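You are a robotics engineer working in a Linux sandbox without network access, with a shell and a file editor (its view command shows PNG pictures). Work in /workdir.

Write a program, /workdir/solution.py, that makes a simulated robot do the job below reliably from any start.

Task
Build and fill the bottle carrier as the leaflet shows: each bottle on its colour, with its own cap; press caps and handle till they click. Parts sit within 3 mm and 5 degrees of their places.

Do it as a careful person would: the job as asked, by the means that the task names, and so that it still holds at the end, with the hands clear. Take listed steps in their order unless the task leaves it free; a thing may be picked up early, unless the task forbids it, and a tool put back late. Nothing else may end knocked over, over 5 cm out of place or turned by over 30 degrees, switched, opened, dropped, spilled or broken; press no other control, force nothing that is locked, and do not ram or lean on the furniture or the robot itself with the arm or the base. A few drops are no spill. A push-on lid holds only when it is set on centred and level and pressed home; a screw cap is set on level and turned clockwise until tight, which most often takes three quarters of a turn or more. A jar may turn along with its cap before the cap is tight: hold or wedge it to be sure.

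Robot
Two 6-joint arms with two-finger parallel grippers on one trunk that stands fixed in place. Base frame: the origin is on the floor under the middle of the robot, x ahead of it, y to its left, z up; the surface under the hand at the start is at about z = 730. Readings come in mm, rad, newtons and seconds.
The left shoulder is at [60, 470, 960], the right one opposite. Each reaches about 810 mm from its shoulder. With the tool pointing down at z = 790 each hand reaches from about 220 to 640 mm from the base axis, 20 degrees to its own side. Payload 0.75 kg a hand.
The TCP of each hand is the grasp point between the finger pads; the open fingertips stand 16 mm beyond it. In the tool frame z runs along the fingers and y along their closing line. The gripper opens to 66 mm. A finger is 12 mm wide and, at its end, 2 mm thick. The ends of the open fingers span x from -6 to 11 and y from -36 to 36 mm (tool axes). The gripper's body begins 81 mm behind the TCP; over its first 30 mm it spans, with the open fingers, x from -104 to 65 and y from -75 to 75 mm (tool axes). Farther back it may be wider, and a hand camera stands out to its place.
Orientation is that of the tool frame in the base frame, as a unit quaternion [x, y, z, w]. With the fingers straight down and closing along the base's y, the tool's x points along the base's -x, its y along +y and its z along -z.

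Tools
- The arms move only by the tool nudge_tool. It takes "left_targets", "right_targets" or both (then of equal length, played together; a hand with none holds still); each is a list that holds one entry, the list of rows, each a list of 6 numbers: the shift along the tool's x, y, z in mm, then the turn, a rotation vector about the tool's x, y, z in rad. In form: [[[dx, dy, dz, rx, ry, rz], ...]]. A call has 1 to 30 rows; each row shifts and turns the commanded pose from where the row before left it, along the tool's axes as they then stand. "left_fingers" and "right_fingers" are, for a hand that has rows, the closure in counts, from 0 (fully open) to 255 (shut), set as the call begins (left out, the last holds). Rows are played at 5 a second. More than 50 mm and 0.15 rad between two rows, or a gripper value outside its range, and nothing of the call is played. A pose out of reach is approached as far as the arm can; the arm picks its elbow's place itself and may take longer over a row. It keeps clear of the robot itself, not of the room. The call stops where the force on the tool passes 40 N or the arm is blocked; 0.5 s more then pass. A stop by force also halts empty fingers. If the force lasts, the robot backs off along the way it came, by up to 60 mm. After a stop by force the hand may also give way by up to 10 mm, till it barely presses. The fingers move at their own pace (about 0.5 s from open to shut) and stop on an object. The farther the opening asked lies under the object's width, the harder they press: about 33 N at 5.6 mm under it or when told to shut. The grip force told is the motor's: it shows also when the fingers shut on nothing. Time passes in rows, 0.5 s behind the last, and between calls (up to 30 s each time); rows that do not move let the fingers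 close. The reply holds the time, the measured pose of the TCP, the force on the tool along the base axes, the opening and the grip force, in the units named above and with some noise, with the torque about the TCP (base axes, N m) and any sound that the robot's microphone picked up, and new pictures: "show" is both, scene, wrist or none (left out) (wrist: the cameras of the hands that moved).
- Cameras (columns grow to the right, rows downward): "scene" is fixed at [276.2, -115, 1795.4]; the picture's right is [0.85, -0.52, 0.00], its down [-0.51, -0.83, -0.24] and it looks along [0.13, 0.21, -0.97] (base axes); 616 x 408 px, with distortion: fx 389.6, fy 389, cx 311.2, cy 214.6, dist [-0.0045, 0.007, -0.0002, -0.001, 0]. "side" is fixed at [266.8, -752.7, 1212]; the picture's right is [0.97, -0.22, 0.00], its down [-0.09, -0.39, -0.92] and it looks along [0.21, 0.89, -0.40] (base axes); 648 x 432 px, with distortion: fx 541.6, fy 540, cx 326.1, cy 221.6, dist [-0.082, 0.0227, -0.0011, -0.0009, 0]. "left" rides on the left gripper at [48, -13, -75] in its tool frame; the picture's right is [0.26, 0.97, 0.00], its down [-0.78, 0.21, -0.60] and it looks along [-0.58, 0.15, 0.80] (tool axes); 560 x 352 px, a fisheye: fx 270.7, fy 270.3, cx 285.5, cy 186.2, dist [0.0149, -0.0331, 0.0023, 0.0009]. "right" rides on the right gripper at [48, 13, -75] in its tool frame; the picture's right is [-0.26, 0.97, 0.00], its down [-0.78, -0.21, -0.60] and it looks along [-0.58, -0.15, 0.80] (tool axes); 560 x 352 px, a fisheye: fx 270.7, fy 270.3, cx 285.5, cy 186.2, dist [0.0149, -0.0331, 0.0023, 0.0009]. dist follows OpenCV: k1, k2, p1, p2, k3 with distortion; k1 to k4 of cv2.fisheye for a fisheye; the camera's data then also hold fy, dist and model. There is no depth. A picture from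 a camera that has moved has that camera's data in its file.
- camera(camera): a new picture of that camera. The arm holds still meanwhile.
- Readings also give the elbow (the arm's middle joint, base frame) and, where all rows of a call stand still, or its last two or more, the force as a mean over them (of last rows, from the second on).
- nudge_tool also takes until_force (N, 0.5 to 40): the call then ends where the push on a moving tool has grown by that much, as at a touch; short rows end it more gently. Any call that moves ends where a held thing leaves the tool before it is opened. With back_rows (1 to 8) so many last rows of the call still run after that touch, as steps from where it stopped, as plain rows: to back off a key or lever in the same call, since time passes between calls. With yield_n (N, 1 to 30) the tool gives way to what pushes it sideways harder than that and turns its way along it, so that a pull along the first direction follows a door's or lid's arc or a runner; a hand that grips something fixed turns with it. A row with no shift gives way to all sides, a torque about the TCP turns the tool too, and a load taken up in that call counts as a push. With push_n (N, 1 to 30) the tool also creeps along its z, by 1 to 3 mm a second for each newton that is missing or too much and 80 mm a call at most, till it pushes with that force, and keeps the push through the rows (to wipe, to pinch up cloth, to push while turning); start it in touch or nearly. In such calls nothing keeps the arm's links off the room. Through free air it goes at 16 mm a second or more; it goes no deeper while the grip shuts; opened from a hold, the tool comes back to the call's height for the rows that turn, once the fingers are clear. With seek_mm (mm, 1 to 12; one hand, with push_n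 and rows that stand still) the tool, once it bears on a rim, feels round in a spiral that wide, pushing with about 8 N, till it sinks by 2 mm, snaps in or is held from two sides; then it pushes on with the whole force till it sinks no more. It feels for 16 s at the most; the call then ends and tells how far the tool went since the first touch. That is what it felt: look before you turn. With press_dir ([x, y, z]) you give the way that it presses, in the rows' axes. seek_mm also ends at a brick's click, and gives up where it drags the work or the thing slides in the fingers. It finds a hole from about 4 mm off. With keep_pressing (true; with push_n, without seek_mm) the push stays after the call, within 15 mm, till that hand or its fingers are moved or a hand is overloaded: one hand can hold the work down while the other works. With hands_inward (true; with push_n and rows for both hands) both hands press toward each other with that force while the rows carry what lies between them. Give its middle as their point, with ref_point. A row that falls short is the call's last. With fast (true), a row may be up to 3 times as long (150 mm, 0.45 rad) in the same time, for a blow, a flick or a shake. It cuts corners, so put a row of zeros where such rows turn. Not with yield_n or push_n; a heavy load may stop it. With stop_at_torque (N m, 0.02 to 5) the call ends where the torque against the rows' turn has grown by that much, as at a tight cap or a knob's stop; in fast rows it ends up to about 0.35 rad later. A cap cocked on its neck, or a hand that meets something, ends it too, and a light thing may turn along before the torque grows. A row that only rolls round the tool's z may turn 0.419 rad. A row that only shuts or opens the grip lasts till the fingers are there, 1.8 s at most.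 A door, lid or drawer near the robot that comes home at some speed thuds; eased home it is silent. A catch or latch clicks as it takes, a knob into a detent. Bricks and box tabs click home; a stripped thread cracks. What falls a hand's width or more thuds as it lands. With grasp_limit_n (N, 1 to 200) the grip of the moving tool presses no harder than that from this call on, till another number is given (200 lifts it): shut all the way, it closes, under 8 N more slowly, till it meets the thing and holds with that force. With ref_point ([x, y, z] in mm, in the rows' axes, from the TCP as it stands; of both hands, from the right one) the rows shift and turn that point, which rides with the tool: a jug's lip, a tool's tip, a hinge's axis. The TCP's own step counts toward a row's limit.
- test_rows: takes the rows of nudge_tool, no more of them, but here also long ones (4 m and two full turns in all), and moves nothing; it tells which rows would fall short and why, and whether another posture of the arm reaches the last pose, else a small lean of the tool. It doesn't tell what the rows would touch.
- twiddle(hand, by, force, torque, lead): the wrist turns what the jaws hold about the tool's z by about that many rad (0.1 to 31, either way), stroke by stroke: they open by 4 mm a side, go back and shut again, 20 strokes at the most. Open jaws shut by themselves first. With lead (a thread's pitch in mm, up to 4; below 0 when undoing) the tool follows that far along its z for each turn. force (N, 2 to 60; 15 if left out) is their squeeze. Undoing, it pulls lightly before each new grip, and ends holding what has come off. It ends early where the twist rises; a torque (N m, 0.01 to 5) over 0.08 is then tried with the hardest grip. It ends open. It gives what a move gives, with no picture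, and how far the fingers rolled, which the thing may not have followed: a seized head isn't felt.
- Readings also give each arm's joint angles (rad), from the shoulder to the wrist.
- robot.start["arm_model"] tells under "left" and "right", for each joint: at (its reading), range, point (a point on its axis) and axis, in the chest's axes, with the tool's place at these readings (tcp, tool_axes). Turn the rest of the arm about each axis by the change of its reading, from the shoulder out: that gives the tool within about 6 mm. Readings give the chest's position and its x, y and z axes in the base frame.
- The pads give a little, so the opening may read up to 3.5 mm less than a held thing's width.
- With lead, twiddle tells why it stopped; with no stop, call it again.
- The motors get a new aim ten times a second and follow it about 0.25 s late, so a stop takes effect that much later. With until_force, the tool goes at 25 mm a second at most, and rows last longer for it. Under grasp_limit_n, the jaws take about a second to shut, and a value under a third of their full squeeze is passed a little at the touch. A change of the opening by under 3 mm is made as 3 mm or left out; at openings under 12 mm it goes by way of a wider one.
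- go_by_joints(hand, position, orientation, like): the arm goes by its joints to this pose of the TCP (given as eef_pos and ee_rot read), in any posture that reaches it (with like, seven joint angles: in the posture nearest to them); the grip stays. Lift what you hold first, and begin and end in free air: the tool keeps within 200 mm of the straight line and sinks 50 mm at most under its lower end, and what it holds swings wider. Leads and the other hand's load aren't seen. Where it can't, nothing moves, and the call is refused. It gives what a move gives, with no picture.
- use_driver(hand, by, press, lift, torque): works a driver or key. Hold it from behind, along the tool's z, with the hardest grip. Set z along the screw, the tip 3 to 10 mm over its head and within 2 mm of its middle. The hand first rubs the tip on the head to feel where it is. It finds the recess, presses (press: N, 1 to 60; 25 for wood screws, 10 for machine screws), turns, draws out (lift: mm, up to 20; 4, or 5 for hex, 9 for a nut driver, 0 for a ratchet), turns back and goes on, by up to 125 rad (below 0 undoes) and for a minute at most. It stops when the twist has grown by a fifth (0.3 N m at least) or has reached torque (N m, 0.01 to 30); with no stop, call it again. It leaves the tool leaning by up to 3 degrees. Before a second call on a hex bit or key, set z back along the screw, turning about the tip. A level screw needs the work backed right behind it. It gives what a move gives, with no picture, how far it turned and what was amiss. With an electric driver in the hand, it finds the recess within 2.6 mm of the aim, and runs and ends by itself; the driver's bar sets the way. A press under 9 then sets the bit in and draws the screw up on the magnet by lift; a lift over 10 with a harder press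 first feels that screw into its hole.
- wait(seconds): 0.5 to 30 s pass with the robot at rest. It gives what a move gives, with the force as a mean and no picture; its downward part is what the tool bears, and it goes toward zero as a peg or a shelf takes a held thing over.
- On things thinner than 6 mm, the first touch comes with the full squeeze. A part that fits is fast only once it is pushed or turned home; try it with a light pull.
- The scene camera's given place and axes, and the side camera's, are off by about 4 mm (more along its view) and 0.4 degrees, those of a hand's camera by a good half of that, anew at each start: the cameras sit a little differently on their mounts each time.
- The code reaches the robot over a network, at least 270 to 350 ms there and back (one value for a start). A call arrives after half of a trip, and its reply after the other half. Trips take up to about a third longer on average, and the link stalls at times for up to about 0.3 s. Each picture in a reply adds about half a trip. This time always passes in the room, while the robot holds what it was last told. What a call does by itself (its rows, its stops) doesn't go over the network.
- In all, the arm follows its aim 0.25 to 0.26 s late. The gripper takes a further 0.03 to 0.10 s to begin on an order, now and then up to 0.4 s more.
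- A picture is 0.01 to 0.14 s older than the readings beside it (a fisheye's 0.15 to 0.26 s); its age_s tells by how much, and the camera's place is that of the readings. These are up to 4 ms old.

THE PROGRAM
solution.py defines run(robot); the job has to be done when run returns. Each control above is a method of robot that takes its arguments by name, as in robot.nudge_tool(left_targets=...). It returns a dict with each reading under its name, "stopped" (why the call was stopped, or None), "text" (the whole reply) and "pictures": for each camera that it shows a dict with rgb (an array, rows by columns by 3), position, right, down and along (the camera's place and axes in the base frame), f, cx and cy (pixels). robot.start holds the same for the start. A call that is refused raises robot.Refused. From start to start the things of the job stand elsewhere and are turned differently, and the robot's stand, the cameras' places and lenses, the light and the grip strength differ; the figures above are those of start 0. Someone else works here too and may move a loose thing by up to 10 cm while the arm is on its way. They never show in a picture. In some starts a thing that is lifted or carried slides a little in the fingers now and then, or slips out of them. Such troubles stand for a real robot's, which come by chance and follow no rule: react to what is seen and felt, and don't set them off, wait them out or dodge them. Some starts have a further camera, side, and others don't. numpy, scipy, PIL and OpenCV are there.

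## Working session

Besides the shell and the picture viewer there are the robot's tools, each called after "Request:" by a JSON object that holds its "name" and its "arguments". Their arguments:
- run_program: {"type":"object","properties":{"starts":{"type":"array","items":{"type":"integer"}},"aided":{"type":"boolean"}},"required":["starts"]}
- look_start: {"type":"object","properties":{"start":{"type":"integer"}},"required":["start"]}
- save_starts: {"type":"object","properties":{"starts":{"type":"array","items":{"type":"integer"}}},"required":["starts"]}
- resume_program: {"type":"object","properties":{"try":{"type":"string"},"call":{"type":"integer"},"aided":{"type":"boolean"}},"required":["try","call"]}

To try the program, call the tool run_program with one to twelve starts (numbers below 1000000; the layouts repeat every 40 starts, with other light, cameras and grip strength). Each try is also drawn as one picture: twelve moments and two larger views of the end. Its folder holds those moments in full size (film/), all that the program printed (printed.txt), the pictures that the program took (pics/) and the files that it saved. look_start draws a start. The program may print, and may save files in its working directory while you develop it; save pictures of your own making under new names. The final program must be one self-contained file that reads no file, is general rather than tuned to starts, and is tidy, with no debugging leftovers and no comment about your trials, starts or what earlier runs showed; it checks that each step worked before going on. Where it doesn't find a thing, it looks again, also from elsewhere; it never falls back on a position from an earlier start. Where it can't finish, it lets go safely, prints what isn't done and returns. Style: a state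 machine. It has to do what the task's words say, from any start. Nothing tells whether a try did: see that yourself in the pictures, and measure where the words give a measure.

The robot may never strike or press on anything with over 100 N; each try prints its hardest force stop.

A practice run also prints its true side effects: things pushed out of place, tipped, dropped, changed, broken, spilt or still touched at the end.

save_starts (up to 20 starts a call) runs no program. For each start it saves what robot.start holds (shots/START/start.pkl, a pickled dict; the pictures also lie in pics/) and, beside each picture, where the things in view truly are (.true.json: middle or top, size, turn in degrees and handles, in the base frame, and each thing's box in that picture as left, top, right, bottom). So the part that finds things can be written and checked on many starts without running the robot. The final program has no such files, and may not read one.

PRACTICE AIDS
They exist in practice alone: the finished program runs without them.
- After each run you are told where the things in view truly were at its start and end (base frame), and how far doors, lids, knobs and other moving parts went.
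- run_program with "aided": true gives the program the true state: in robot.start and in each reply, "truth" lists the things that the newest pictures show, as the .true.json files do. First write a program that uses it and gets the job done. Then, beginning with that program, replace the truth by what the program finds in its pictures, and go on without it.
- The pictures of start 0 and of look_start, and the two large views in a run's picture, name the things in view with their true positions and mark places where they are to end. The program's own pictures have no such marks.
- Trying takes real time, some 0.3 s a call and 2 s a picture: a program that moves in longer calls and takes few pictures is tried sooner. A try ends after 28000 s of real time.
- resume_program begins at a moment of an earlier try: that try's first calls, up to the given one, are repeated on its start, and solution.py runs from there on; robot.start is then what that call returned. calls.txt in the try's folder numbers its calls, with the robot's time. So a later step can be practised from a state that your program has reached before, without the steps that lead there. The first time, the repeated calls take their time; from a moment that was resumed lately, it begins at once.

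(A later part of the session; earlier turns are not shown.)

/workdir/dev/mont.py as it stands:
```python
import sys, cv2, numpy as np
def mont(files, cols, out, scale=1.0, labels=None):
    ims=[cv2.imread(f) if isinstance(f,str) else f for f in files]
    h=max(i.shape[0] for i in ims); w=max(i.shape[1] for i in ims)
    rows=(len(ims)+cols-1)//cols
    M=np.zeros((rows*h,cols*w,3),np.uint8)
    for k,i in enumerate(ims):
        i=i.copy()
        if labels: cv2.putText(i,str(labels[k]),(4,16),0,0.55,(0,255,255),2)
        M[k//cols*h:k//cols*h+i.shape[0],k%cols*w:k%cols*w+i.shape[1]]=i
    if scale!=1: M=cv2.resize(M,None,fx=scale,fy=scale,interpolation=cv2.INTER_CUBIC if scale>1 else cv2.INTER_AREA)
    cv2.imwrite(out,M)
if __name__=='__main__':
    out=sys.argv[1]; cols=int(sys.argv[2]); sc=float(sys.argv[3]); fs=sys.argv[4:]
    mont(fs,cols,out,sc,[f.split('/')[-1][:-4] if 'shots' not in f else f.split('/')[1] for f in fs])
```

```bash
cd /workdir; cat -n src/f_job.py | sed -n 330,620p
```

```text
   330	            merits = np.minimum(rooms, 0.2 * np.minimum(rooms, 8) + 2.4) - 1.5 * strains
   331	            choice = np.argmax(merits)
   332	            return merits[choice], rooms[choice], turn("z", part.turns[choice])
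   333	
   334	        found = -np.inf, -np.inf
   335	        for arm, (rank, hold) in product(self.arms, enumerate(part.holds)):
   336	            here, room, spin = best(part.pose(), part.lift, part.ajar() if part.parent is part.home else part.opening)
   337	            if here - 0.1 * rank > found[0]:
   338	                there, space, respin = best(part.home.pose() @ part.seat, part.entry, part.ajar())
   339	                if min(here, there) - 0.1 * rank > found[0]:
   340	                    found = min(here, there) - 0.1 * rank, min(room, space)
   341	                    part.arm, part.hold, part.goal = arm, spin @ hold, part.seat @ respin @ inv(spin)
   342	        return found[1]
   343	
   344	    def choose(self):
   345	        """Picks the next part, in the order of the leaflet."""
   346	        waiting = next((step for step in ([part for part in step if not part.done] for step in self.steps) if step), [])
   347	        if waiting in ([], [self.handle]) and not self.inspected:
   348	            return "inspect"
   349	        if not waiting:
   350	            return "finish"
   351	        if not all(part.known for part in waiting):
   352	            self.part = next(part for part in waiting if not part.known)
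   353	            return "locate"
   354	        if isinstance(waiting[0], Bottle):
   355	            waiting.sort(key=lambda part: (not part.standing(), -norm(part.pose()[:3, 3] - self.left.shoulder)))
   356	        rooms = {}
   357	        for part in waiting:
   358	            rooms[part] = self.plan_grasp(part)
   359	            if rooms[part] > 2.5:
   360	                break
   361	        self.part = max(rooms, key=rooms.get)
   362	        self.part.attempts += 1
   363	        if self.part.attempts > 7:
   364	            return "abandon"
   365	        if rooms[self.part] < 0:
   366	            raise Setback(f"no room to take the {self.part.name}")
   367	        return "grasp"
   368	
   369	    def take_post(self, part):
   370	        """Sends the other arm to watch the part's seat from the side, clear of the arm that works there."""
   371	        worker, watcher = part.arm, part.arm.fellow
   372	        stops = [self.tool_at(part, pose) for pose in (*part.looks(), np.eye(4))]
   373	        target = apply(part.place() @ part.looks()[-1], part.shape.skin.mean(0))
   374	        posts = [watcher.facing(target, *way) for way in product(range(-180, 180, 20), (22, 36, 50), part.ranges)]
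   375	        posts = [watcher.pose()] + [post for post in posts if watcher.strain(post) < 1.5]
   376	        rooms = watcher.room(posts, Arm.OPEN)
   377	        for stop in (shift(z=70) @ stops[0], *stops):
   378	            with worker.imagine(stop):
   379	                rooms = np.minimum(rooms, watcher.room(posts, Arm.OPEN))
   380	        merits = np.full(len(posts), -np.inf)
   381	        with worker.imagine(stops[-2]):
   382	            for i in np.flatnonzero(rooms > 30):
   383	                with watcher.imagine(posts[i]):
   384	                    sights = [target - arm.camera.pose()[:3, 3] for arm in self.arms]
   385	                    merits[i] = (2 * self.belief.exposure(part, watcher.eye) + norm(np.cross(*unit(np.array(sights))))
   386	                                 + self.belief.exposure(part.home, watcher.eye) + 0.4 * (i == 0)
   387	                                 - norm(target - watcher.camera.pose()[:3, 3]) / 250 - watcher.strain(posts[i]) / 4)
   388	        if any(i == 0 or watcher.go(posts[i]) for i in np.argsort(-merits)[:6] if np.isfinite(merits[i])):
   389	            watcher.fingers(Arm.OPEN)
   390	        else:
   391	            watcher.park()
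   392	
   393	    def grasp(self):
   394	        part, arm = self.part, self.part.arm
   395	        self.inspected = False
   396	        grasp = part.pose() @ part.hold
   397	        with arm.imagine(grasp):
   398	            crowded = arm.fellow.room([arm.fellow.pose()])[0] < 25
   399	        if crowded or arm.side * arm.fellow.pose()[1, 3] > 0:
   400	            arm.fellow.park()
   401	        standing = isinstance(part, Bottle) and part.standing()
   402	        if standing:
   403	            self.take_post(part)
   404	        arm.anchor()
   405	        arm.fingers(part.ajar() if part.parent is part.home else part.opening)
   406	        if not self.close_in(arm, part, part.hold, STIR * ([1, 1, 1, 1, 1, 0] if isinstance(part, Round) else 1)):
   407	            raise Setback(f"the {part.name} has moved")
   408	        arm.fingers(0, part.grip_force)
   409	        if not part.fits(arm.width):
   410	            raise Setback(f"the fingers missed the {part.name}")
   411	        part.origin = arm.pose()
   412	        part.attach(arm.hand)
   413	        part.loosen(part.shake / 2, arm.pads())
   414	        if standing:
   415	            self.track(part, self.look(*self.arms, skip=[part]), spread(0.3), scales=(1, 8))
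   416	            arm.move(self.tool_at(part, np.eye(4)), free=False)
   417	            return "centre"
   418	        arm.move(shift(z=part.lift) @ arm.pose(), step=20)
   419	        return "carry"
   420	
   421	    def tool_at(self, part, pose):
   422	        """The pose of the hand that has the part at this pose relative to its seat."""
   423	        return part.place() @ pose @ inv(part.local)
   424	
   425	    def carry(self):
   426	        """Takes the part to just over its seat, finding with both cameras how it sits in the fingers."""
   427	        part, arm = self.part, self.part.arm
   428	        for number, pose in enumerate(part.looks()):
   429	            if number == 0:
   430	                arm.travel(arm.raised(self.tool_at(part, pose), 0))
   431	                self.take_post(part)
   432	                arm.anchor()
   433	            else:
   434	                arm.move(self.tool_at(part, pose))
   435	            views = self.look(*self.arms, skip=[part, part.home])
   436	            self.track(part.home, views, STIR / 4 * [1, 1, 0, 0, 0, part.home is self.carrier])
   437	            if not self.track(part, views, part.slide / (3 if number else 1), arm.pads()):
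   438	                raise Setback(f"the {part.name} is not seen in the fingers")
   439	        if isinstance(part, Bottle):
   440	            part.local = shift(*arm.bias) @ part.local
   441	        return "insert"
   442	
   443	    def insert(self):
   444	        """Lowers the part in short steps, till it is down or bears on something. One that strays from its line
   445	        before it has entered is raised for another go."""
   446	        part, arm = self.part, self.part.arm
   447	        first, *way = part.way_in()
   448	        foot = part.local[:3, 3]
   449	        arm.settle(self.tool_at(part, first), 0.8, foot)
   450	        for pose in way:
   451	            for push in part.pushes:
   452	                height = part.error()[2, 3]
   453	                if height > part.rim and not push:
   454	                    arm.steer(foot)
   455	                arm.drive(self.tool_at(part, pose), push=push)
   456	                at_rim = height > part.rim and (part.error()[2, 3] < part.rim + 2 or arm.miss()[2] > 2.2)
   457	                if at_rim and norm(arm.miss(foot)[:2]) > part.capture + 0.4 * part.strays:
   458	                    part.strays += 1
   459	                    arm.move(self.tool_at(part, part.looks()[-1]))
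   460	                    return "insert"
   461	                if arm.miss()[2] < 2.2 or part.error()[2, 3] < part.rest:
   462	                    break
   463	            if arm.miss()[2] >= 2.2 or part.error()[2, 3] < part.rest:
   464	                break
   465	        if isinstance(part, Bottle) and part.error()[2, 3] < 8:
   466	            return "centre"
   467	        if push:
   468	            arm.unload()
   469	        return "release"
   470	
   471	    def centre(self):
   472	        """Slides a bottle on the floor of its cell to the middle of its dot."""
   473	        part, arm, push = self.part, self.part.arm, 0
   474	        for attempt in range(8):
   475	            *aside, height = part.error()[:3, 3]
   476	            if norm(aside) < 0.6 + 0.12 * attempt and height < 1.2 + 0.15 * attempt:
   477	                break
   478	            push += 2 if height > 1.2 and push < 8 else 0
   479	            arm.steer(part.local[:3, 3])
   480	            arm.drive(self.tool_at(part, np.eye(4)), push=push)
   481	        return "release"
   482	
   483	    def review(self, part):
   484	        """Looks with both cameras how the part and what bears it stand now."""
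   485	        views = self.look(*self.arms, skip=[part, part.home, self.carrier])
   486	        self.track(self.carrier, views, STIR / 2)
   487	        if part.home is not self.carrier:
   488	            self.track(part.home, views, spread(0.5), scales=(1, 3))
   489	        if not part.clicked and not self.track(part, views, part.shake / 10, scales=(1, 10, 30, 80), enough=0.6):
   490	            raise Setback(f"the {part.name} is not where it was left")
   491	
   492	    def release(self):
   493	        """Lets the part go. Where a bottle then stands tells how far the cameras misjudge one in the fingers."""
   494	        part, arm = self.part, self.part.arm
   495	        expected, first = part.error()[:3, 3], part.attempts == 1
   496	        part.let_go()
   497	        arm.fingers(part.ajar())
   498	        arm.back_off(60)
   499	        self.review(part)
   500	        if isinstance(part, Bottle) and part.standing() and first:
   501	            surprise = (inv(arm.pose()) @ self.carrier.pose())[:3, :2] @ (part.error()[:2, 3] - expected[:2])
   502	            arm.bias += np.clip(surprise, -1.5, 1.5) * [0.6, 0.3, 0]
   503	        return "check"
   504	
   505	    def press(self):
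   506	        """Presses on the middle of the part, harder and harder till it clicks."""
   507	        part, arm = self.part, self.part.arm
   508	        part.presses += 1
   509	        arm.fingers(part.pressing_width)
   510	        top = apply(part.pose(), (0, 0, part.top))
   511	        yaws = range(-180, 180, 15) if isinstance(part, Round) else heading(part.pose()[:3, 1]) + np.array([0, 180])
   512	        options = [fingertips(top, yaw, tilt) for tilt in (0, 6, 12, 18) for yaw in yaws]
   513	        aim = min(options, key=lambda pose: arm.strain(pose) + (180 - slant(pose)) / 10 + gap(pose, arm.pose())[1] / 200)
   514	        arm.travel(shift(z=25) @ aim)
   515	        arm.settle(shift(z=7) @ aim, 1)
   516	        for push in range(0, 56 if part.clicks else 20, 4):
   517	            arm.drive(shift(z=-1) @ aim, push=push)
   518	            aim[2, 3] = min(aim[2, 3], arm.pose()[2, 3])
   519	            if part.clicked or arm.force > 32:
   520	                break
   521	        arm.unload()
   522	        if part.clicked:
   523	            part.reset(part.home, part.goal, part.shake / 10)
   524	        else:
   525	            part.loosen(part.shake / 2)
   526	        arm.back_off(55)
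   527	        self.review(part)
   528	        return "check"
   529	
   530	    def check(self):
   531	        part = self.part
   532	        part.done = part.clicked if part.clicks else part.seated()
   533	        if not part.done and part.entered() and part.presses < 2 * part.attempts:
   534	            return "press"
   535	        if isinstance(part, Cap):
   536	            part.home.done = part.home.seated()
   537	        return "choose"
   538	
   539	    def inspect(self):
   540	        """Looks at the filled carrier from both sides, and has what is off its place put right."""
   541	        target = apply(self.carrier.pose(), (0, 0, 70))
   542	        for bottle in self.bottles:
   543	            bottle.loosen(bottle.shake / 2)
   544	        for arm in self.arms:
   545	            arm.fellow.park()
   546	            if arm.watch(target, heading(target - arm.shoulder), 60, 230):
   547	                view = arm.view()
   548	                self.track(self.carrier, [view], STIR / 2)
   549	                for bottle in self.bottles:
   550	                    self.track(bottle, [view], bottle.shake / 5, scales=(1,))
   551	        for bottle in self.bottles:
   552	            bottle.done = bottle.seated()
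   553	        self.inspected = True
   554	        return "choose"
   555	
   556	    def recover(self):
   557	        """Gets the hands out of what went wrong, and goes on with the part if it is still in the fingers."""
   558	        part = self.part
   559	        if part and part.held():
   560	            if part.clicked:
   561	                return "release"
   562	            if part.fits(part.arm.width):
   563	                part.attempts += 1
   564	                part.arm.back_off(np.clip(part.lift - part.error()[2, 3], 0, part.lift))
   565	                return "carry" if part.attempts <= 7 else "abandon"
   566	            part.attach(None)
   567	        if self.carrier.parent:
   568	            self.carrier.attach(None)
   569	        for arm in self.arms:
   570	            if arm.room([arm.pose()])[0] < 30:
   571	                arm.fingers(min(Arm.OPEN, arm.width + 12))
   572	                arm.back_off(70)
   573	        return "orient" if part is None else "choose" if part.clicked else "locate"
   574	
   575	    def locate(self):
   576	        """Looks for a part that is not where it should be, first round that place and then everywhere."""
   577	        part = self.part
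   578	        places = [part.pose()[:3, 3]] if part.known else []
   579	        arms = (part.arm, part.arm.fellow) if part.arm else self.arms
   580	        for arm, place in product(arms, places + [(500, 300), (350, 0), (500, -250), (350, 450)]):
   581	            target = np.array([*place[:2], TABLE + 20])
   582	            for swing, elevation in ((0, 75), (50, 60)):
   583	                arm.fellow.park()
   584	                if arm.watch(target, heading(target - arm.shoulder) + swing, elevation, 330):
   585	                    view = arm.view()
   586	                    self.take_stock(view)
   587	                    if part.known and self.belief.exposure(part, view) > 0.4 and self.track(part, [view], STIR / 4, scales=(1,)):
   588	                        return "choose"
   589	        return "abandon"
   590	
   591	    def abandon(self):
   592	        """Sets a part that is still in the fingers down where it came from, or else on what is under it."""
   593	        part = self.part
   594	        if part and part.held():
   595	            arm = part.arm
   596	            arm.go(shift(z=part.lift) @ part.origin)
   597	            arm.move(arm.pose(), free=False)
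   598	            while arm.aim[2, 3] > part.origin[2, 3] and arm.miss()[2] < 4:
   599	                arm.drive(shift(z=-6) @ arm.aim)
   600	            part.attach(None)
   601	            arm.fingers(part.ajar())
   602	            arm.back_off(70)
   603	        return "finish"
   604	
   605	    def finish(self):
   606	        for arm in (*self.arms, self.left):
   607	            arm.park()
   608	        return "report"
   609	
   610	    def report(self):
   611	        missing = [part.name for part in self.parts if not part.done]
   612	        print("not done: " + ", ".join(missing) if missing else "The carrier is built and filled.")
   613	
   614	
   615	def run(robot):
   616	    Job(robot).run()
```

```bash
cd /workdir; cat dev/wrap.py dev/build.sh dev/ck.py dev/fake.py dev/ed.py; cat dev/sum.sh dev/sum2.sh dev/brief.sh; cat dev/tr.py; ls runs | tail -30
```

```text
# ======== practice wrapper (not part of the final program)
import pickle, sys, os, time, io, traceback
np.set_printoptions(suppress=True,precision=1,linewidth=200)
RESUME=None; UNTIL=None; EXP=None
#OPTIONS
class Proxy:
    def __init__(s,robot):
        s.r=robot; s.start=robot.start; s.Refused=robot.Refused; s.log=[('start',{},robot.start)]; s.n=0; s.t=0
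    def __getattr__(s,name):
        def f(**k):
            s.n+=1
            try: r=getattr(s.r,name)(**k)
            except s.Refused as e: print('   REFUSED',name,e); s.log.append((name,k,e)); raise
            s.log.append((name,k,r)); s.t=r.get('time_s',s.t); s.last=r
            x=[l for l in r['text'].split('\n') if l and not l.startswith(('left_','right_','chest','time_s','left j','right j','stops so far'))] if name!='camera' else ''
            if x: print('   TXT',s.n,x)
            return r
        return f
def _d(M): return np.r_[M[:3,3],heading(M[:3,0]),slant(M)]
def _e(M): return unscrew(M)*[1,1,1,57.3,57.3,57.3]
PX=None; VIEWS=[]
_obs=Belief.observe
def _observe(self,body,views,least=0.45):
    b=body.pose().copy(); q=_obs(self,body,views,least)
    if q is not None: print(f'      obs {body.name} {"+".join(v.tag for v in views)} q={q:.2f}{"" if q>=least else " REJ"}',_e(inv(b)@body.pose()) if q>=least else '')
    return q
Belief.observe=_observe
def _flush():
    os.makedirs('ov',exist_ok=True)
    while VIEWS:
        v=VIEWS.pop(); im=cv2.resize(np.clip(v.image,0,255).astype(np.uint8)[...,::-1],None,fx=1.5,fy=1.5,interpolation=cv2.INTER_CUBIC)
        for b in v.camera.belief.solids():
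            if b.name in('room','forearm'): continue
            s=Sighting(v,b)
            if len(s.points):
                for u in (s.pixels(s.points)+.5)*1.5-.5: cv2.circle(im,tuple(np.round(u*16).astype(int)),11,(255,255,0),-1,cv2.LINE_AA,4)
        cv2.imwrite(f'ov/{v.tag}.jpg',im,[1,88])
_vi=View.__init__
def _vinit(self,p,c):
    _vi(self,p,c); self.tag=f'{PX.n:04d}{c.name[0]}'
    if OVERLAY and PX.n: VIEWS.append(self)
View.__init__=_vinit
OVERLAY=globals().get('OVERLAY',True)
_pl=Arm.play
def _play(self,rows,**o):
    _flush(); _pl(self,rows,**o)
    if o: print(f'   {PX.n} {self.name[0]} fingers',o.get(self.name+'_fingers'),'w',self.width,'F',PX.last[self.name+'_gripper_force'])
Arm.play=_play
_mv=Arm.drive
def _drive(self,*poses,**k):
    _flush(); _mv(self,*poses,**k); P=self.pose(); T=poses[-1]; held=[b for b in self.belief.bodies if b.parent is self.hand and isinstance(b,Part)]
    print(f'   {PX.n} {self.name[0]} t{PX.t:.0f} to',T[:3,3].round(),'err',self.miss(),f'{gap(P,T)[1]:.1f}d F',np.array(PX.last[self.name+'_force']).round(),k.get('push') or '',*[('part',b.error()[:3,3]) [1] for b in held if b.home.known and norm(b.error()[:2,3])<20])
Arm.drive=_drive
class _P(pickle.Pickler):
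    def persistent_id(s,o):
        if isinstance(o,Proxy): return 'robot'
        if type(o).__name__=='method': return 'robot'
        if isinstance(o,type) and o.__name__ in globals() and globals()[o.__name__] is o: return 'class:'+o.__name__
class _U(pickle.Unpickler):
    def persistent_load(s,i): return PX if i=='robot' else globals()[i[6:]]
def _load(path):
    old,n=_U(open(path,'rb')).load(); job=Job(PX); PX.n=n
    keep=[i for i,b in enumerate(old.belief.bodies) if b.name!='scene']; ix=np.concatenate([np.arange(6*i,6*i+6) for i in keep]); old.belief.cov=old.belief.cov[np.ix_(ix,ix)]; old.belief.bodies=[old.belief.bodies[i] for i in keep]
    m={id(a):b for a,b in zip(old.belief.bodies,job.belief.bodies)}; m.update({id(a):b for a,b in zip(old.arms,job.arms)})
    tr=lambda v: m.get(id(v),v)
    job.belief.cov=old.belief.cov; job.belief.random=old.belief.random
    for a,b in [*zip(old.belief.bodies,job.belief.bodies),*zip(old.arms,job.arms),(old,job)]:
        for k,v in vars(a).items():
            if k in('belief','robot','seat','holds','rim','eye','limbs','span','scene','hear') or k=='shape' or (a is old and isinstance(v,list) and k not in('log',)) : continue
            setattr(b,k,tr(v))
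    for a in job.arms: a.hand.shape=gripper_shape(round(a.width*2)/2)
    return job
def run(robot):
    global PX
    real=sys.stdout; sys.stdout=open('out.txt','w',buffering=1); PX=Proxy(robot); t0=time.time(); job=None
    try:
        if RESUME:
            PX.start=pickle.load(open(os.path.dirname(RESUME)+'/start.pkl','rb')); job=_load(RESUME)
        else: job=Job(PX)
        os.makedirs('ck',exist_ok=True); pickle.dump(PX.start,open('ck/start.pkl','wb'))
        if EXP: EXP(job); job.state=None
        while job.state:
            _flush(); name=job.part.name if job.part else ''
            print(f'== {PX.n} {job.state} {name} t={PX.t:.0f} real={time.time()-t0:.0f} cpu={time.process_time():.0f}')
            if UNTIL and eval(UNTIL): break
            _P(open(f'ck/{PX.n:04d}_{job.state}.pkl','wb')).dump((job,PX.n))
            if job.state=='check': p=job.part; print('CHECK',p.name,p.seated(),p.clicked,_e(p.error()),_e(p.home.error())[:3] if isinstance(p,Cap) else '')
            job.step()
        _flush()
    except Exception: traceback.print_exc(file=sys.stdout); traceback.print_exc(file=real)
    finally:
        pickle.dump(PX.log,open('log.pkl','wb'))
        if job:
            for b in job.belief.solids(): print('END',b.name,_d(b.pose()))
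            for a in job.arms: print('END',a.name,np.degrees(a.linkage.local),a.linkage.parent.local[:3,3]-a.shoulder)
        sys.stdout=real
#!/bin/bash
# usage: dev/build.sh ["python options line"]
cd /workdir; cat src/*.py > solution.py; python - "$1" <<'PY'
import sys
open('solution.py','a').write(open('dev/wrap.py').read().replace('#OPTIONS',sys.argv[1] if len(sys.argv)>1 else ''))
PY
python -c "import ast;ast.parse(open('/workdir/solution.py').read())"
"""load a checkpoint offline"""
from lib import *
import __main__
def ckload(path):
    st=pickle.load(open(os.path.dirname(path)+'/start.pkl','rb'))
    class Rb: start=st; Refused=KeyError
    import lib
    class U(pickle.Unpickler):
        def persistent_load(s,i): return Rb if i=='robot' else getattr(lib,i[6:])
    return U(open(path,'rb')).load()[0]
def calls(run):
    """{call number: (name,args,reply)}"""
    L=pickle.load(open(run+'/log.pkl','rb')); first=int([l for l in open(run+'/out.txt') if l.startswith('==')][0].split()[1])
    return {first+i:x for i,x in enumerate(L) if i}
def pic_view(job,C,n,mounts={}):
    name=C[n][1]['camera']; a=getattr(job,name); p=C[n][2]['pictures'][name]; st=job.robot.start
    m=inv(shift(*a.shoulder)@a.reading(st))@camera_pose(st['pictures'][name])
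    a.linkage.angles=a.linkage.solve(shift(*-a.shoulder)@camera_pose(p)@inv(m))
    return View(p,a.camera)
def fresh(j):
    """today's shapes for an old checkpoint"""
    n=Job(j.robot)
    for a,b in zip(j.belief.bodies,n.belief.bodies):
        if 'hand' in a.name.split(): a.shape=gripper_shape(round(getattr(j,a.name.split()[0]).width*2)/2)
        else: a.shape=b.shape
    return j
"""Offline smoke test: kinematic robot with perfect truth, no pictures."""
from lib import *
import time
from geo import truth
def make(s):
    st=pickle.load(open(f'/workdir/shots/{s}/start.pkl','rb'))
    class Rb:
        start=st; Refused=KeyError
    job=Job(Rb); t=truth(s); g=lambda n:[x for x in t if n in x['name']]
    c=g('base')[0]; job.carrier.local=shift(*c['centre'][:2],730)@turn('z',c['yaw'])@shift(0,4.5)
    L=g('long')[0]; job.kit.local=shift(*L['centre'][:2],730)@turn('z',L['yaw'])
    for p,xy in zip((*job.boards,job.handle),((0,0),(-45,-55),(-45,-110),(78,-85),(0,54.5))): p.parent=job.kit; p.local=shift(*xy,6)
    for b,cp,col in zip(job.bottles,job.caps,COLOURS):
        b.local=shift(*g(col+' juice bottle')[0]['centre'][:2],736); x=g(col+' juice cap')
        cp.local=shift(*x[0]['centre'][:2],x[0]['centre'][2]-8) if x else shift(330,260,730)
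    d=job.bottles[1].local[:3,3]-job.bottles[3].local[:3,3]; job.tray.local=job.bottles[5].local@turn('z',heading(d)-90)@shift(-93,0,-6)
    for a in job.arms:
        def drive(*poses,a=a,step=8,push=0):
            for p in a.path([a.aim,*poses],step):
                if not np.isfinite(a.strain(p)) and job.state!='wake': job.warn.append((job.state,job.part and job.part.name,a.name,np.degrees(a.joints(p)).round().tolist())); break
            a.linkage.angles=a.joints(poses[-1]); a.aim=poses[-1]; a.force=0; job.hear('snap' if push>=12 else ''); job.n+=1
        def fingers(w,force=0,a=a):
            a.width=w if w else (job.part.width if job.part else WALL); a.hand.shape=gripper_shape(a.width); a.opening=w
        a.drive=drive; a.fingers=fingers; a.anchor=lambda:None; a.view=lambda a=a:a.eye
    job.belief.observe=lambda *a,**k:1.; job.take_stock=lambda v:None; job.search=lambda *a:True; job.warn=[]; job.n=0
    return job
if __name__=='__main__':
  for s in eval(sys.argv[1]):
    job=make(s); t=time.time(); out=[]; so=sys.stdout
    while job.state:
        st=job.state
        if st=='check': job.part.local=job.part.goal.copy()
        job.step()
        if st=='draw': out.append(str(desc(job.carrier.pose())[[0,1,3]].round()))
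        if st=='choose' and job.state=='grasp': out.append(f"{job.part.name[:2]}{job.part.arm.name[0].upper()}{180-slant(job.part.hold):.0f}/{job.plan_grasp(job.part):.0f}")
    print(s,f'{time.time()-t:.0f}s',' '.join(out),job.warn[:3])
def sub(path,pairs):
    s=open('/workdir/src/'+path).read()
    for a,b in pairs:
        assert s.count(a)==1,(path,a,s.count(a))
        s=s.replace(a,b)
    open('/workdir/src/'+path,'w').write(s)
def method(path,name,text,cls=None):
    """replace a method (up to the next def/class at the same or lower depth)"""
    import re
    s=open('/workdir/src/'+path).read(); o=s.index('class '+cls) if cls else 0
    a=s.index('    def '+name+'(',o); m=re.compile(r'\n(    def |    @|    # -|\nclass |\ndef )').search(s,a+5)
    b=m.start()+1 if m else len(s)
    tail='' if not m or not text else '\n' if not m[1].startswith('\n') else '\n'
    s=s[:a]+(text.strip('\n')+'\n' if text else '')+tail+s[b:]
    open('/workdir/src/'+path,'w').write(s)
#!/bin/bash
# dev/sum.sh run : states only, with setbacks and checks
grep -v "^ \|^END" /workdir/runs/$1/out.txt | awk '/^== /{ if($3=="grasp"||$3=="recover"||$3=="locate"||$3=="inspect"||$3=="finish"||$3=="draw") printf "%s:%s ",$2,substr($3,1,4); last=$0; next} {print}END{print last}' | sed 's/  */ /g; s/\[ /[/g; s/ \]/]/g; s/-0\. /0 /g; s/CHECK //' | cut -c1-${2:-150}
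#!/bin/bash
# only the irregular events of a run
/workdir/dev/sum.sh $1 ${2:-150} | grep -v "^[0-9:draw ]*:gras [a-z ]* True False \[[^]]*\] $" | grep -v "^[0-9]*:gras [a-z]* cap True False" | grep -v "^[a-z]* cap True True" 
#!/bin/bash
# dev/brief.sh run from to : moves and texts only, plus observations of the current part
/workdir/dev/log.sh $1 $2 $3 | awk '/^== /{k=($5 ~ /^t=/) ? $4 : $4" "$5; print $1,$2,$3,$4,$5; next} /^ obs /{ if (index($0,"obs " k)==0) next; if (prev==$2 $3 $4) next; prev=$2 $3 $4} {print}' | sed 's/ t[0-9]* to//; s/\. / /g; s/\.\]/]/g' | cut -c1-${4:-130}
"""tr.py run from to name: log lines with the thing's true place in the carrier's frame"""
from rel import *
import re,subprocess
run,a,b,name=sys.argv[1],int(sys.argv[2]),int(sys.argv[3]),sys.argv[4]
C=calls('../runs/'+run)
for l in subprocess.run(['./brief.sh',run,str(a),str(b)],capture_output=True,text=True).stdout.split('\n'):
    m=re.match(r' (\d+) ',l); x=''
    if m and int(m[1]) in C and not isinstance(C[int(m[1])][2],Exception):
        T=C[int(m[1])][2].get('truth') or []; K=tcar(T)
        if K is not None: x=' | '+' '.join(f"{apply(inv(K),t['centre']).round(1).tolist()} t{t['tilt']}" for t in T if name in t['name'] and norm(np.array(t['centre'][:2])-K[:2,3])<130)
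    print(l.rstrip()+x.replace(',',''))
020_start8
021_start8
022_start8
023_start8
024_start8
025_start8
026_start1
026_start2
026_start3
026_start4
027_start0
027_start10
027_start2
027_start3
027_start5
027_start6
027_start7
027_start9
028_start11
028_start12
028_start13
028_start14
028_start15
028_start16
028_start17
028_start18
028_start19
028_start20
028_start21
028_start22
```

```bash
cd /workdir; grep -l "left the tool" runs/*/out.txt | while read f; do echo $f; grep -B40 "TXT.*left the tool" $f | grep "^==" | tail -1; done
echo; for r in runs/028_*; do awk '/^== /{st=$3} /obs carrier/{ if(st=="carry"){match($0,/q=[0-9.]*/); print substr($0,RSTART+2,RLENGTH-2)} }' $r/out.txt; done | sort -n | awk '{a[NR]=$1}END{print NR, a[1],a[2],a[3],a[5],a[10],a[20],a[50],a[int(NR/2)]}'
dev/sum2.sh 028_start18
```

```text
runs/008_start0/out.txt
== 75 carry long divider t=126 real=124 cpu=16
runs/027_start2/out.txt
== 428 carry orange cap t=879 real=924 cpu=87

278 0.74 0.75 0.75 0.76 0.79 0.81 0.85 0.88
123:gras short divider False False [2.7 0.1 8.9 0.3 -0.6 0.1] 
short divider False False [1. -1.1 7.5 0.8 -0.1 -0.1] 
short divider False False [0.3 -1.6 7.1 0.8 0.2 -0.1] 
186:gras short divider False False [11.7 1.1 31.3 0.4 -11.3 0.5] 
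742:insp 749:gras handle True False [-0.6 -0.3 0.5 -0.3 0. -0.1] 
handle True True [0. 0. 0. 0 0 0.] 
796:insp 806:fini The carrier is built and filled.
== 808 report handle t=1395 real=1534 cpu=117
```

```bash
cd /workdir/dev; python tr.py 028_start18 135 240 "short divider" | cut -c1-190
```

```text
 135 r [334 -2 871] err [1.1 -0.2 -2.4] 0.3d F [0 0 1] [3.1 -0.4 77.6] | [-30.9 -0.4 37.0] t0 [32.1 -1.6 114.0] t8
 obs long divider 0137l q=0.94 [0 -0.3 0 -0.1 0 0]
 obs short divider 0137l q=0.59 REJ
 obs long divider 0138r q=0.92 [0.1 0 0 0 0 0]
 obs short divider 0138r q=0.93 [0.1 -0.3 0 -0.3 -0.1 0]
 obs purple cap 0138r q=0.94 [0.1 0.1 -0.1 0 0 0]
 obs red cap 0138r q=0.95 [0.1 0.1 0 0 0 0]
 obs carrier 0137l+0138r q=0.91 [0 0.3 0 0 0 -0.1]
 obs short divider 0137l+0138r q=0.95 [0.7 0 -0.3 -0.1 -0.4 0.1]
 139 r [334 -2 851] err [1 -0.9 1.2] 0.3d F [1 1 1] [3 -1.2 60.7] | [-30.9 -0.4 37.0] t0 [33.2 -0.7 97.0] t8
 obs long divider 0140l q=0.96 [0 -0.2 0 0 0 0]
 obs short divider 0140l q=0.58 REJ
 obs long divider 0141r q=0.86 [0 -0.1 0 0 0 0]
 obs short divider 0141r q=0.94 [0.1 -0.3 0 -0.2 -0.1 0]
 obs purple cap 0141r q=0.98 [0.1 0.1 0 0 0 0]
 obs red cap 0141r q=0.95 [0.1 0.1 0 0 0 0]
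 obs carrier 0140l+0141r q=0.91 [-0.1 0.2 0 0 0 0]
 obs short divider 0140l+0141r q=0.94 [-0.1 0 0.2 0 0 0]
== 141 insert short divider
 142 r [334 -2 846] err [-0.5 -0.8 0.1] 0.4d F [0 -1 0] [1.3 -0.5 54.7] | [-30.9 -0.4 37.0] t0 [32.1 -2.6 91.0] t8
 143 r [334 -2 846] err [-0.5 -1 -0.6] 0.4d F [0 -2 1] [1.3 -0.7 54] | [-30.9 -0.4 37.0] t0 [33.1 -2.7 91.0] t8
 144 r [334 -2 846] err [-0.9 -1.4 -2.5] 0.6d F [-3 -4 1] [0.9 -1.2 52.1] | [-30.9 -0.4 37.0] t0 [33.1 -2.7 89.0] t7
 145 r [334 -2 846] err [0.8 -0.9 -2.3] 0.5d F [-2 -4 0] [2.9 -0.7 52.1] | [-30.9 -0.4 37.0] t0 [32.2 -0.6 89.0] t8
 146 r [334 -2 846] err [-0.6 -0.1 -3.8] 0.7d F [-3 -5 1] [1.2 0.2 50.8] | [-30.9 -0.4 37.0] t0 [32.1 -2.6 88.0] t8
 147 r [334 -2 834] err [1.5 3.5 5.3] 1.2d F [0 0 7] [4.2 4 47.6] | [-30.9 -0.4 37.0] t0 [29.2 -0.5 85.0] t6
 148 r [334 -2 834] err [3.7 0.4 0.1] 1.3d F [0 -4 6] 4 [6.1 1.1 42.4] | [-30.9 -0.4 37.0] t0 [31.2 1.4 81.0] t3
 149 r [330 -3 834] err [4.4 1.3 -0.6] 0.9d F [4 6 -2] [2.8 1.6 41.7] | [-30.9 -0.4 37.0] t0 [30.1 -2.5 81.0] t2
 150 r [334 -2 828] err [3.3 1.7 1.9] 1.2d F [-2 -6 1] [2.4 2.1 39] | [-30.9 -0.4 37.0] t0 [30.2 -0.6 79.0] t1
 151 r [338 -2 820] err [4.2 0.3 0] 0.8d F [-3 -7 1] [3.1 0.5 30.2] | [-30.9 -0.4 37.0] t0 [31.3 2.4 70.0] t5
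 152 r [338 -2 813] err [4.7 1.2 2.3] 0.5d F [-1 -3 3] [3.9 1.2 25.7] | [-31.9 -0.4 37.0] t0 [31.2 1.4 66.0] t6
 153 r [338 -2 813] err [4.7 1.5 -1.8] 0.7d F [0 -2 1] 4 [4 1.6 21.6] | [-30.9 -0.4 37.0] t0 [32.2 1.4 62.0] t6
 154 r [338 -2 801] err [4.3 1.6 8.6] 1.0d F [-3 -4 17] [4.2 2 19.9] | [-30.9 -0.4 37.0] t0 [32.2 1.4 60.0] t5
 155 r [338 -2 801] err [4.2 1.8 8.3] 1.3d F [-3 -6 18] 4 [4.2 2.3 19.5] | [-30.9 -0.4 37.0] t0 [32.2 1.4 59.0] t5
 156 r [338 -2 801] err [4.1 1.6 7.6] 1.2d F [-4 -7 19] 8 [4 2 18.8] | [-30.9 -0.4 37.0] t0 [32.2 1.4 59.0] t5
 157 r [338 -2 808] err [3.9 1.3 -0.1] 1.1d F [-1 -2 2] [3.8 1.7 18.7] | [-30.9 -0.4 37.0] t0 [32.2 1.4 59.0] t5
== 157 release short divider
 158 r fingers 189 w 16.6 F 0.0 | [-30.9 -0.4 37.0] t0 [32.2 0.4 42.0] t3
 159 r [341 -2 867] err [-0.2 -1.1 0.2] 0.3d F [1 0 -3] | [-30.9 -0.4 37.0] t0 [32.2 0.4 42.0] t3
 obs short divider 0160l q=0.33 REJ
 obs short divider 0161r q=0.83 [0 -0.4 0.1 0 0 0]
 obs short divider 0160l+0161r q=0.51 [1.4 0.3 -2.4 0.8 -0.7 0.2]
== 161 check short divider
CHECK short divider False False [2.7 0.1 8.9 0.3 -0.6 0.1]
== 161 press short divider
 162 r fingers 254 w 0.0 F 25.4 | [-30.9 -0.4 37.0] t0 [32.2 0.4 42.0] t3
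 163 r [318 1 848] err [-1.3 -0.1 2.7] 0.5d F [0 1 -2] | [-30.9 -0.4 37.0] t0 [32.2 0.4 42.0] t3
 164 r [318 1 830] err [-0.3 -1.2 2.1] 0.5d F [0 1 1] | [-30.9 -0.4 37.0] t0 [32.2 0.4 42.0] t3
 165 r [318 1 830] err [-0.7 -1.7 -2.7] 0.5d F [-1 -2 0] | [-30.9 -0.4 37.0] t0 [32.2 0.4 42.0] t3
 166 r [318 1 830] err [0 -0.9 -5.3] 0.5d F [1 0 1] | [-30.9 -0.4 37.0] t0 [32.2 0.4 42.0] t3
 167 r [318 1 822] err [0.7 1.2 -1.3] 0.8d F [0 0 2] | [-30.9 -0.4 37.0] t0 [32.2 0.4 42.0] t3
 168 r [318 1 820] err [-0.1 -0.9 -6.5] 0.4d F [0 0 6] 4 | [-30.9 -0.4 37.0] t0 [32.2 0.4 37.0] t0
 169 r [318 1 812] err [0 -0.3 1] 0.6d F [-1 -2 18] 8 | [-30.9 -0.4 37.0] t0 [32.2 0.4 37.0] t1
 170 r [318 1 812] err [0 -0.3 1.1] 0.7d F [-5 -7 19] 12 | [-30.9 -0.4 37.0] t0 [32.2 0.4 37.0] t1
 171 r [318 1 812] err [0.1 -0.4 1.1] 0.7d F [-1 -4 25] 16 | [-30.9 -0.4 37.0] t0 [32.2 0.4 37.0] t1
 172 r [318 1 813] err [0 -0.3 0] 0.7d F [-2 -3 9] | [-30.9 -0.4 37.0] t0 [32.2 0.4 37.0] t1
 173 r [317 0 868] err [1.1 -1.1 -0.4] 0.4d F [-1 1 -3] | [-30.9 -0.4 37.0] t0 [32.2 0.4 37.0] t0
 obs short divider 0174l q=0.56 REJ
 obs short divider 0174l+0175r q=0.71 [2 1.2 -1.2 -0.4 -0.6 -0.3]
== 175 check short divider
CHECK short divider False False [1 -1.1 7.5 0.8 -0.1 -0.1]
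== 175 press short divider
 176 r [317 0 847] err [-0.2 -0.7 0.6] 0.5d F [-1 1 2] | [-30.9 -0.4 37.0] t0 [32.2 0.4 37.0] t0
 177 r [317 0 829] err [-0.4 -0.1 -0.3] 0.3d F [1 1 1] | [-30.9 -0.4 37.0] t0 [32.2 0.4 37.0] t0
 178 r [317 0 821] err [-0.3 -0.1 -0.3] 0.3d F [0 1 2] | [-30.9 -0.4 37.0] t0 [32.2 0.4 37.0] t0
 179 r [317 0 819] err [-1.4 -2.2 -5.1] 0.3d F [0 0 2] 4 | [-30.9 -0.4 37.0] t0 [32.2 0.4 37.0] t0
 180 r [317 0 813] err [-1.6 -1.7 -0.1] 0.2d F [-1 -2 14] 8 | [-31.9 -0.4 37.0] t1 [32.2 0.4 37.0] t1
 181 r [317 0 812] err [-1.6 -1.6 1] 0.3d F [-2 -4 19] 12 | [-31.9 -0.4 37.0] t1 [32.2 0.4 37.0] t1
 182 r [317 0 812] err [-1.5 -1.6 0.9] 0.2d F [-2 -3 24] 16 | [-31.9 -0.4 37.0] t1 [32.2 0.4 37.0] t1
 183 r [317 0 813] err [-1.5 -1.6 0.1] 0.4d F [-3 -5 8] | [-31.9 -0.4 37.0] t1 [32.2 0.4 37.0] t1
 184 r [315 -2 868] err [-0.8 -1.6 -0.2] 0.2d F [0 0 -3] | [-31.9 -0.4 37.0] t0 [32.2 0.4 37.0] t0
 obs short divider 0185l q=0.57 REJ
 obs short divider 0185l+0186r q=0.80 [0.8 0.4 -0.4 0 -0.3 0]
== 186 check short divider
CHECK short divider False False [0.3 -1.6 7.1 0.8 0.2 -0.1]
== 186 choose short divider
== 186 grasp short divider
 188 r fingers 189 w 17.0 F 0.0 | [-31.9 -0.4 37.0] t0 [32.2 0.4 37.0] t0
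 189 r [288 -5 874] err [1.4 -0.5 -1.1] 0.3d F [1 4 -1] | [-31.9 -0.4 37.0] t0 [32.2 0.4 37.0] t0
 obs short divider 0190r q=0.94 [0 0 0 0 0 0]
 191 r [291 -2 821] err [-0.5 -0.6 -0.1] 0.2d F [1 1 1] | [-31.9 -0.4 37.0] t0 [32.2 0.4 37.0] t0
 obs short divider 0192r q=0.95 [-0.1 0 0 0 0 0]
 193 r [290 -2 799] err [0.2 -0.4 -0.9] 0.2d F [0 0 3] | [-31.9 -0.4 37.0] t0 [32.2 0.4 37.0] t0
 194 r fingers 254 w 3.7 F 33.1 | [-31.9 -0.4 37.0] t1 [32.2 0.4 37.0] t0
 195 r [290 -3 838] err [-1.5 0.7 -1.2] 0.2d F [1 2 -2] [-5.5 1.6 45.5] | [-31.9 -0.4 37.0] t0 [31.2 -0.6 76.0] t0
== 195 carry short divider
 196 r [289 -4 868] err [0.8 0.6 -0.1] 0.4d F [2 6 -2] [2.8 0.5 79.8] | [-31.9 -0.4 37.0] t0 [32.3 3.4 111.0] t8
 obs short divider 0198l q=0.58 REJ
 obs short divider 0199r q=0.97 [0 0.1 0 0 0 0]
 obs short divider 0198l+0199r q=0.93 [-4.5 1.1 -6.9 0 0.2 0]
 200 r [284 -3 854] err [1.2 -0.8 -0.7] 0.3d F [1 2 2] [3.2 -1 58.8] | [-31.9 -0.4 37.0] t0 [33.2 -0.7 96.0] t8
 obs short divider 0201l q=0.56 REJ
 obs short divider 0202r q=0.95 [0 0.1 0 0 0 0]
 obs short divider 0201l+0202r q=0.96 [-0.2 0.1 -0.3 0 0 -0.1]
== 202 insert short divider
 203 r [284 -3 849] err [0.3 -0.7 -0.4] 0.1d F [1 2 2] [2.3 -0.8 54.1] | [-31.9 -0.4 37.0] t0 [32.1 -1.6 91.0] t7
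 204 r [284 -3 849] err [-1.3 -0.8 -2.4] 0.5d F [0 -1 1] [0.4 -0.9 51.9] | [-31.9 -0.4 37.0] t0 [33.0 -3.7 89.0] t7
 205 r [284 -3 849] err [-0.1 -1 -2.5] 0.3d F [0 -2 1] [1.7 -1.1 51.9] | [-31.9 -0.4 37.0] t0 [33.1 -2.7 89.0] t7
 206 r [284 -3 849] err [1.1 0.6 -2.2] 0.5d F [1 1 2] [3.4 0.7 52.5] | [-31.9 -0.4 37.0] t1 [31.2 -0.6 90.0] t8
 207 r [284 -3 849] err [-2.5 -0.8 -3.4] 0.5d F [0 1 0] [-0.9 -0.9 50.8] | [-31.9 -0.4 37.0] t1 [33.0 -4.7 88.0] t7
 208 r [284 -3 849] err [0.5 -0.5 -2.8] 0.5d F [-2 -1 0] [2.8 -0.6 51.9] | [-31.9 -0.4 37.0] t1 [32.1 -1.6 89.0] t8
 209 r [284 -3 837] err [2.2 1.1 -0.6] 0.7d F [-1 -2 2] [4.7 1 42.2] | [-31.9 -0.4 37.0] t1 [31.2 0.4 79.0] t8
 210 r [280 -3 837] err [5.8 1 -0.4] 0.9d F [2 5 -2] [4.3 1.1 42.4] | [-31.9 -0.4 37.0] t1 [31.2 -0.6 80.0] t8
 211 r [284 -3 834] err [5.4 1.2 0.3] 0.8d F [-1 -6 1] [4.3 1.2 38.1] | [-31.9 -0.4 37.0] t1 [31.3 2.4 76.0] t4
 212 r [288 -2 829] err [1.5 1.3 1.6] 0.7d F [-4 -8 5] [0.6 1.3 32.4] | [-31.9 -0.4 37.0] t1 [31.2 1.4 73.0] t7
 213 r [288 -2 822] err [2.9 3 2.6] 0.9d F [-3 -5 6] [2.6 3.2 26.3] | [-32.9 -0.4 37.0] t1 [30.3 4.4 69.0] t11
 214 r [288 -2 822] err [3.2 3.5 1.8] 1.0d F [-3 -6 9] 4 [2.8 3.8 25.5] | [-31.9 -1.4 37.0] t1 [31.3 3.4 69.0] t11
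 215 r [289 -2 810] err [2.2 4.2 13.1] 1.6d F [-6 -10 23] [2.7 4.7 25] | [-31.9 -1.4 37.0] t1 [31.3 3.4 69.0] t12
 216 r [289 -2 810] err [-1.4 4.2 9.5] 1.4d F [-6 -8 22] 4 [-1.1 4.9 21.4] | [-31.9 -1.4 37.0] t1 [31.2 0.4 69.0] t18
 217 r [289 -2 810] err [-2 3.9 8.6] 1.2d F [-7 -10 24] 8 [-1.7 4.5 20.4] | [-31.9 -0.4 37.0] t1 [31.2 0.4 69.0] t19
 218 r [289 -2 818] err [-2.7 2.9 -0.6] 1.0d F [-3 -4 6] [-2.6 3.5 19.7] | [-31.9 -0.4 37.0] t1 [31.2 -0.6 70.0] t21
== 218 release short divider
 219 r fingers 189 w 16.6 F 0.0 | [-31.9 -0.4 37.0] t1 [31.4 5.4 69.0] t11
 220 r [291 -3 874] err [0.2 0.7 -0.5] 0.3d F [1 1 -3] | [-31.9 -0.4 37.0] t1 [31.4 5.4 69.0] t11
 obs short divider 0221l q=0.26 REJ
 obs short divider 0222r q=0.96 [0 -0.5 0 0.1 0 -0.1]
 obs short divider 0221l+0222r q=0.20 REJ
== 222 check short divider
CHECK short divider False False [11.7 1.1 31.3 0.4 -11.3 0.5]
== 222 choose short divider
== 222 grasp short divider
 224 r [300 -330 1000] err [1.2 1.7 1.5] 0.3d F [3 2 0] | [-31.9 -0.4 37.0] t1 [31.4 5.4 69.0] t11
 226 l fingers 189 w 16.6 F 0.1 | [-31.9 -0.4 37.0] t1 [31.4 5.4 69.0] t11
 228 l [333 2 902] err [-0.4 1.8 1.7] 0.3d F [-3 7 -1] | [-31.9 -0.4 37.0] t1 [31.4 5.4 69.0] t11
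 obs short divider 0229l q=0.89 [0 -0.1 0 0 0 0]
 230 l [339 3 849] err [-0.2 0.9 -0.7] 0.6d F [1 -1 3] | [-31.9 -0.4 37.0] t1 [31.4 5.4 69.0] t11
 obs short divider 0231l q=0.85 [0 0 0 0 0 0]
 232 l [341 3 827] err [0.5 1.1 0.9] 0.3d F [0 -1 2] | [-31.9 -0.4 37.0] t1 [31.4 5.4 69.0] t11
 233 l fingers 254 w 4.1 F 33.5 | [-31.9 -0.4 37.0] t1 [30.3 4.4 69.0] t11
 234 l [341 4 867] err [0.4 0.1 0.9] 0.4d F [1 -2 -2] [12.1 1.4 72.4] | [-31.9 -0.4 37.0] t1 [29.4 5.5 110.0] t11
== 234 carry short divider
 235 l [336 3 875] err [0.9 -0.8 2.7] 0.4d F [1 -1 -2] [3 -1.1 82.6] | [-31.9 -0.4 37.0] t1 [32.1 -2.6 121.0] t7
 236 r [353 -141 905] err [0.1 0.3 -0.5] 0.2d F [-3 -2 1] | [-31.9 -0.4 37.0] t1 [32.1 -2.6 123.0] t7
 237 r fingers 0 w 65.9 F 0.2 | [-31.9 -0.4 37.0] t1 [32.1 -1.6 123.0] t7
 obs short divider 0239l q=0.84 [0 0 0 0 0 0]
 obs short divider 0240r q=0.58 REJ
 obs short divider 0239l+0240r q=0.94 [0.9 -0.5 1.4 0.3 -0.4 0.5]
```

```bash
cd /workdir; grep -n "grip_force\|ranges" src_028/*.py; diff <(cat src_028/d_arm.py) src/d_arm.py | head -120; cat dev/lib.py | head -40
```

```text
src_028/e_parts.py:9:    grip_force = 200
src_028/e_parts.py:13:    ranges = (190, 250, 310)
src_028/f_job.py:374:        posts = [watcher.facing(target, *way) for way in product(range(-180, 180, 20), (22, 36, 50), part.ranges)]
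src_028/f_job.py:408:        arm.fingers(0, part.grip_force)
144a145,147
>     def laden(self):
>         return len(self.hand.load()) > 1
> 
285a289,291
>     def trim_by(self, motion):
>         self.trim = self.trim + self.joints(motion @ self.aim) - self.joints(self.aim)
> 
292,293c298
<         swing = shift(*wrist) @ screw([0, 0, 0, *np.cross(lever, step) / (lever @ lever)]) @ shift(*-wrist)
<         self.trim = self.trim + self.joints(swing @ self.aim) - self.joints(self.aim)
---
>         self.trim_by(shift(*wrist) @ screw([0, 0, 0, *np.cross(lever, step) / (lever @ lever)]) @ shift(*-wrist))
304c309
<                 self.trim = self.trim + self.joints(shift(z=-0.7 * above) @ self.aim) - self.joints(self.aim)
---
>                 self.trim_by(shift(z=-0.7 * above))
312a318,325
>     def meet(self, pose):
>         """Goes to a pose in the air, and corrects in all directions."""
>         self.move(pose)
>         for _ in range(4):
>             if norm(self.miss()) > 1.5:
>                 self.trim_by(shift(*-0.7 * self.miss()))
>                 self.drive(self.aim)
> 
320a334,339
>         def crossing(a, b):
>             way = self.sweep(a, b)
>             poses = np.array([*between(a, way[0], 12), *way, *between([a, *way][-2], b, 12)])
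>             near = norm(poses[:, None, :3, 3] - [start[:3, 3], goal[:3, 3]], axis=2)
>             return way if (self.room(poses) >= np.minimum(18, (ends - 2 + 0.3 * near).min(1))).all() else []
> 
325,333c344,351
<         needed = 18 if gap(start, goal)[0] > 70 else min(18, *ends - 2)
<         if self.room(crossing := self.sweep(start, goal)).min() >= needed:
<             return crossing
<         for height in max(start[2, 3], goal[2, 3]) + np.arange(0, 260, 20):
<             up, over = self.raised(start, height), self.raised(goal, height)
<             if (self.room(crossing := self.sweep(up, over)).min() >= needed
<                     and self.room(between(over, goal, 20)).min() > min(ends[1] - 3, 10)
<                     and self.room(between(start, up, 20)).min() > min(ends[0], 0) - 3):
<                 return [up, *crossing, goal]
---
>         if way := crossing(start, goal):
>             return way
>         for back, rise in product((0, 60), range(0, 260, 20)):
>             out, height = start @ shift(z=-back), max(start[2, 3], goal[2, 3]) + rise
>             up, over = self.raised(out, height), self.raised(goal, height)
>             if ((way := crossing(up, over)) and self.room(between(over, goal, 20)).min() > min(ends[1] - 3, 10)
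>                     and self.room(between(start, out, 20) + between(out, up, 20)).min() > min(ends[0], 0) - 3):
>                 return [out, up, *way, goal] if back else [up, *way, goal]
349a368,370
>     def retreat(self, distance):
>         self.move(self.pose() @ shift(z=-distance), step=20)
> 
359c380,381
<                 self.fingers(self.OPEN)
---
>                 if not self.laden():
>                     self.fingers(self.OPEN)
import glob, pickle, json, sys, os
sys.path.insert(0,'/workdir/dev')
exec(compile(''.join(open(f).read() for f in sorted(glob.glob('/workdir/src/*.py'))),'/workdir/dev/_all.py','exec'))
open('/workdir/dev/_all.py','w').write(''.join(open(f).read() for f in sorted(glob.glob('/workdir/src/*.py'))))
from mont import mont
np.set_printoptions(suppress=True,precision=2,linewidth=200)
def draw(view,bodies,sc=2,crop=None):
    im=cv2.resize(np.clip(view.image,0,255).astype(np.uint8)[...,::-1],None,fx=sc,fy=sc,interpolation=cv2.INTER_CUBIC)
    for b in bodies:
        if not(b.known and b.shape): continue
        s=Sighting(view,b)
        if len(s.points):
            for u in (s.pixels(s.points)+.5)*sc-.5: cv2.circle(im,tuple(np.round(u*16).astype(int)),13,(255,255,0),-1,cv2.LINE_AA,4)
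    if crop: im=im[int(crop[1]*sc):int(crop[3]*sc),int(crop[0]*sc):int(crop[2]*sc)]
    return im
def desc(M): return np.r_[M[:3,3],heading(M[:3,0]),slant(M)].round(1)
```

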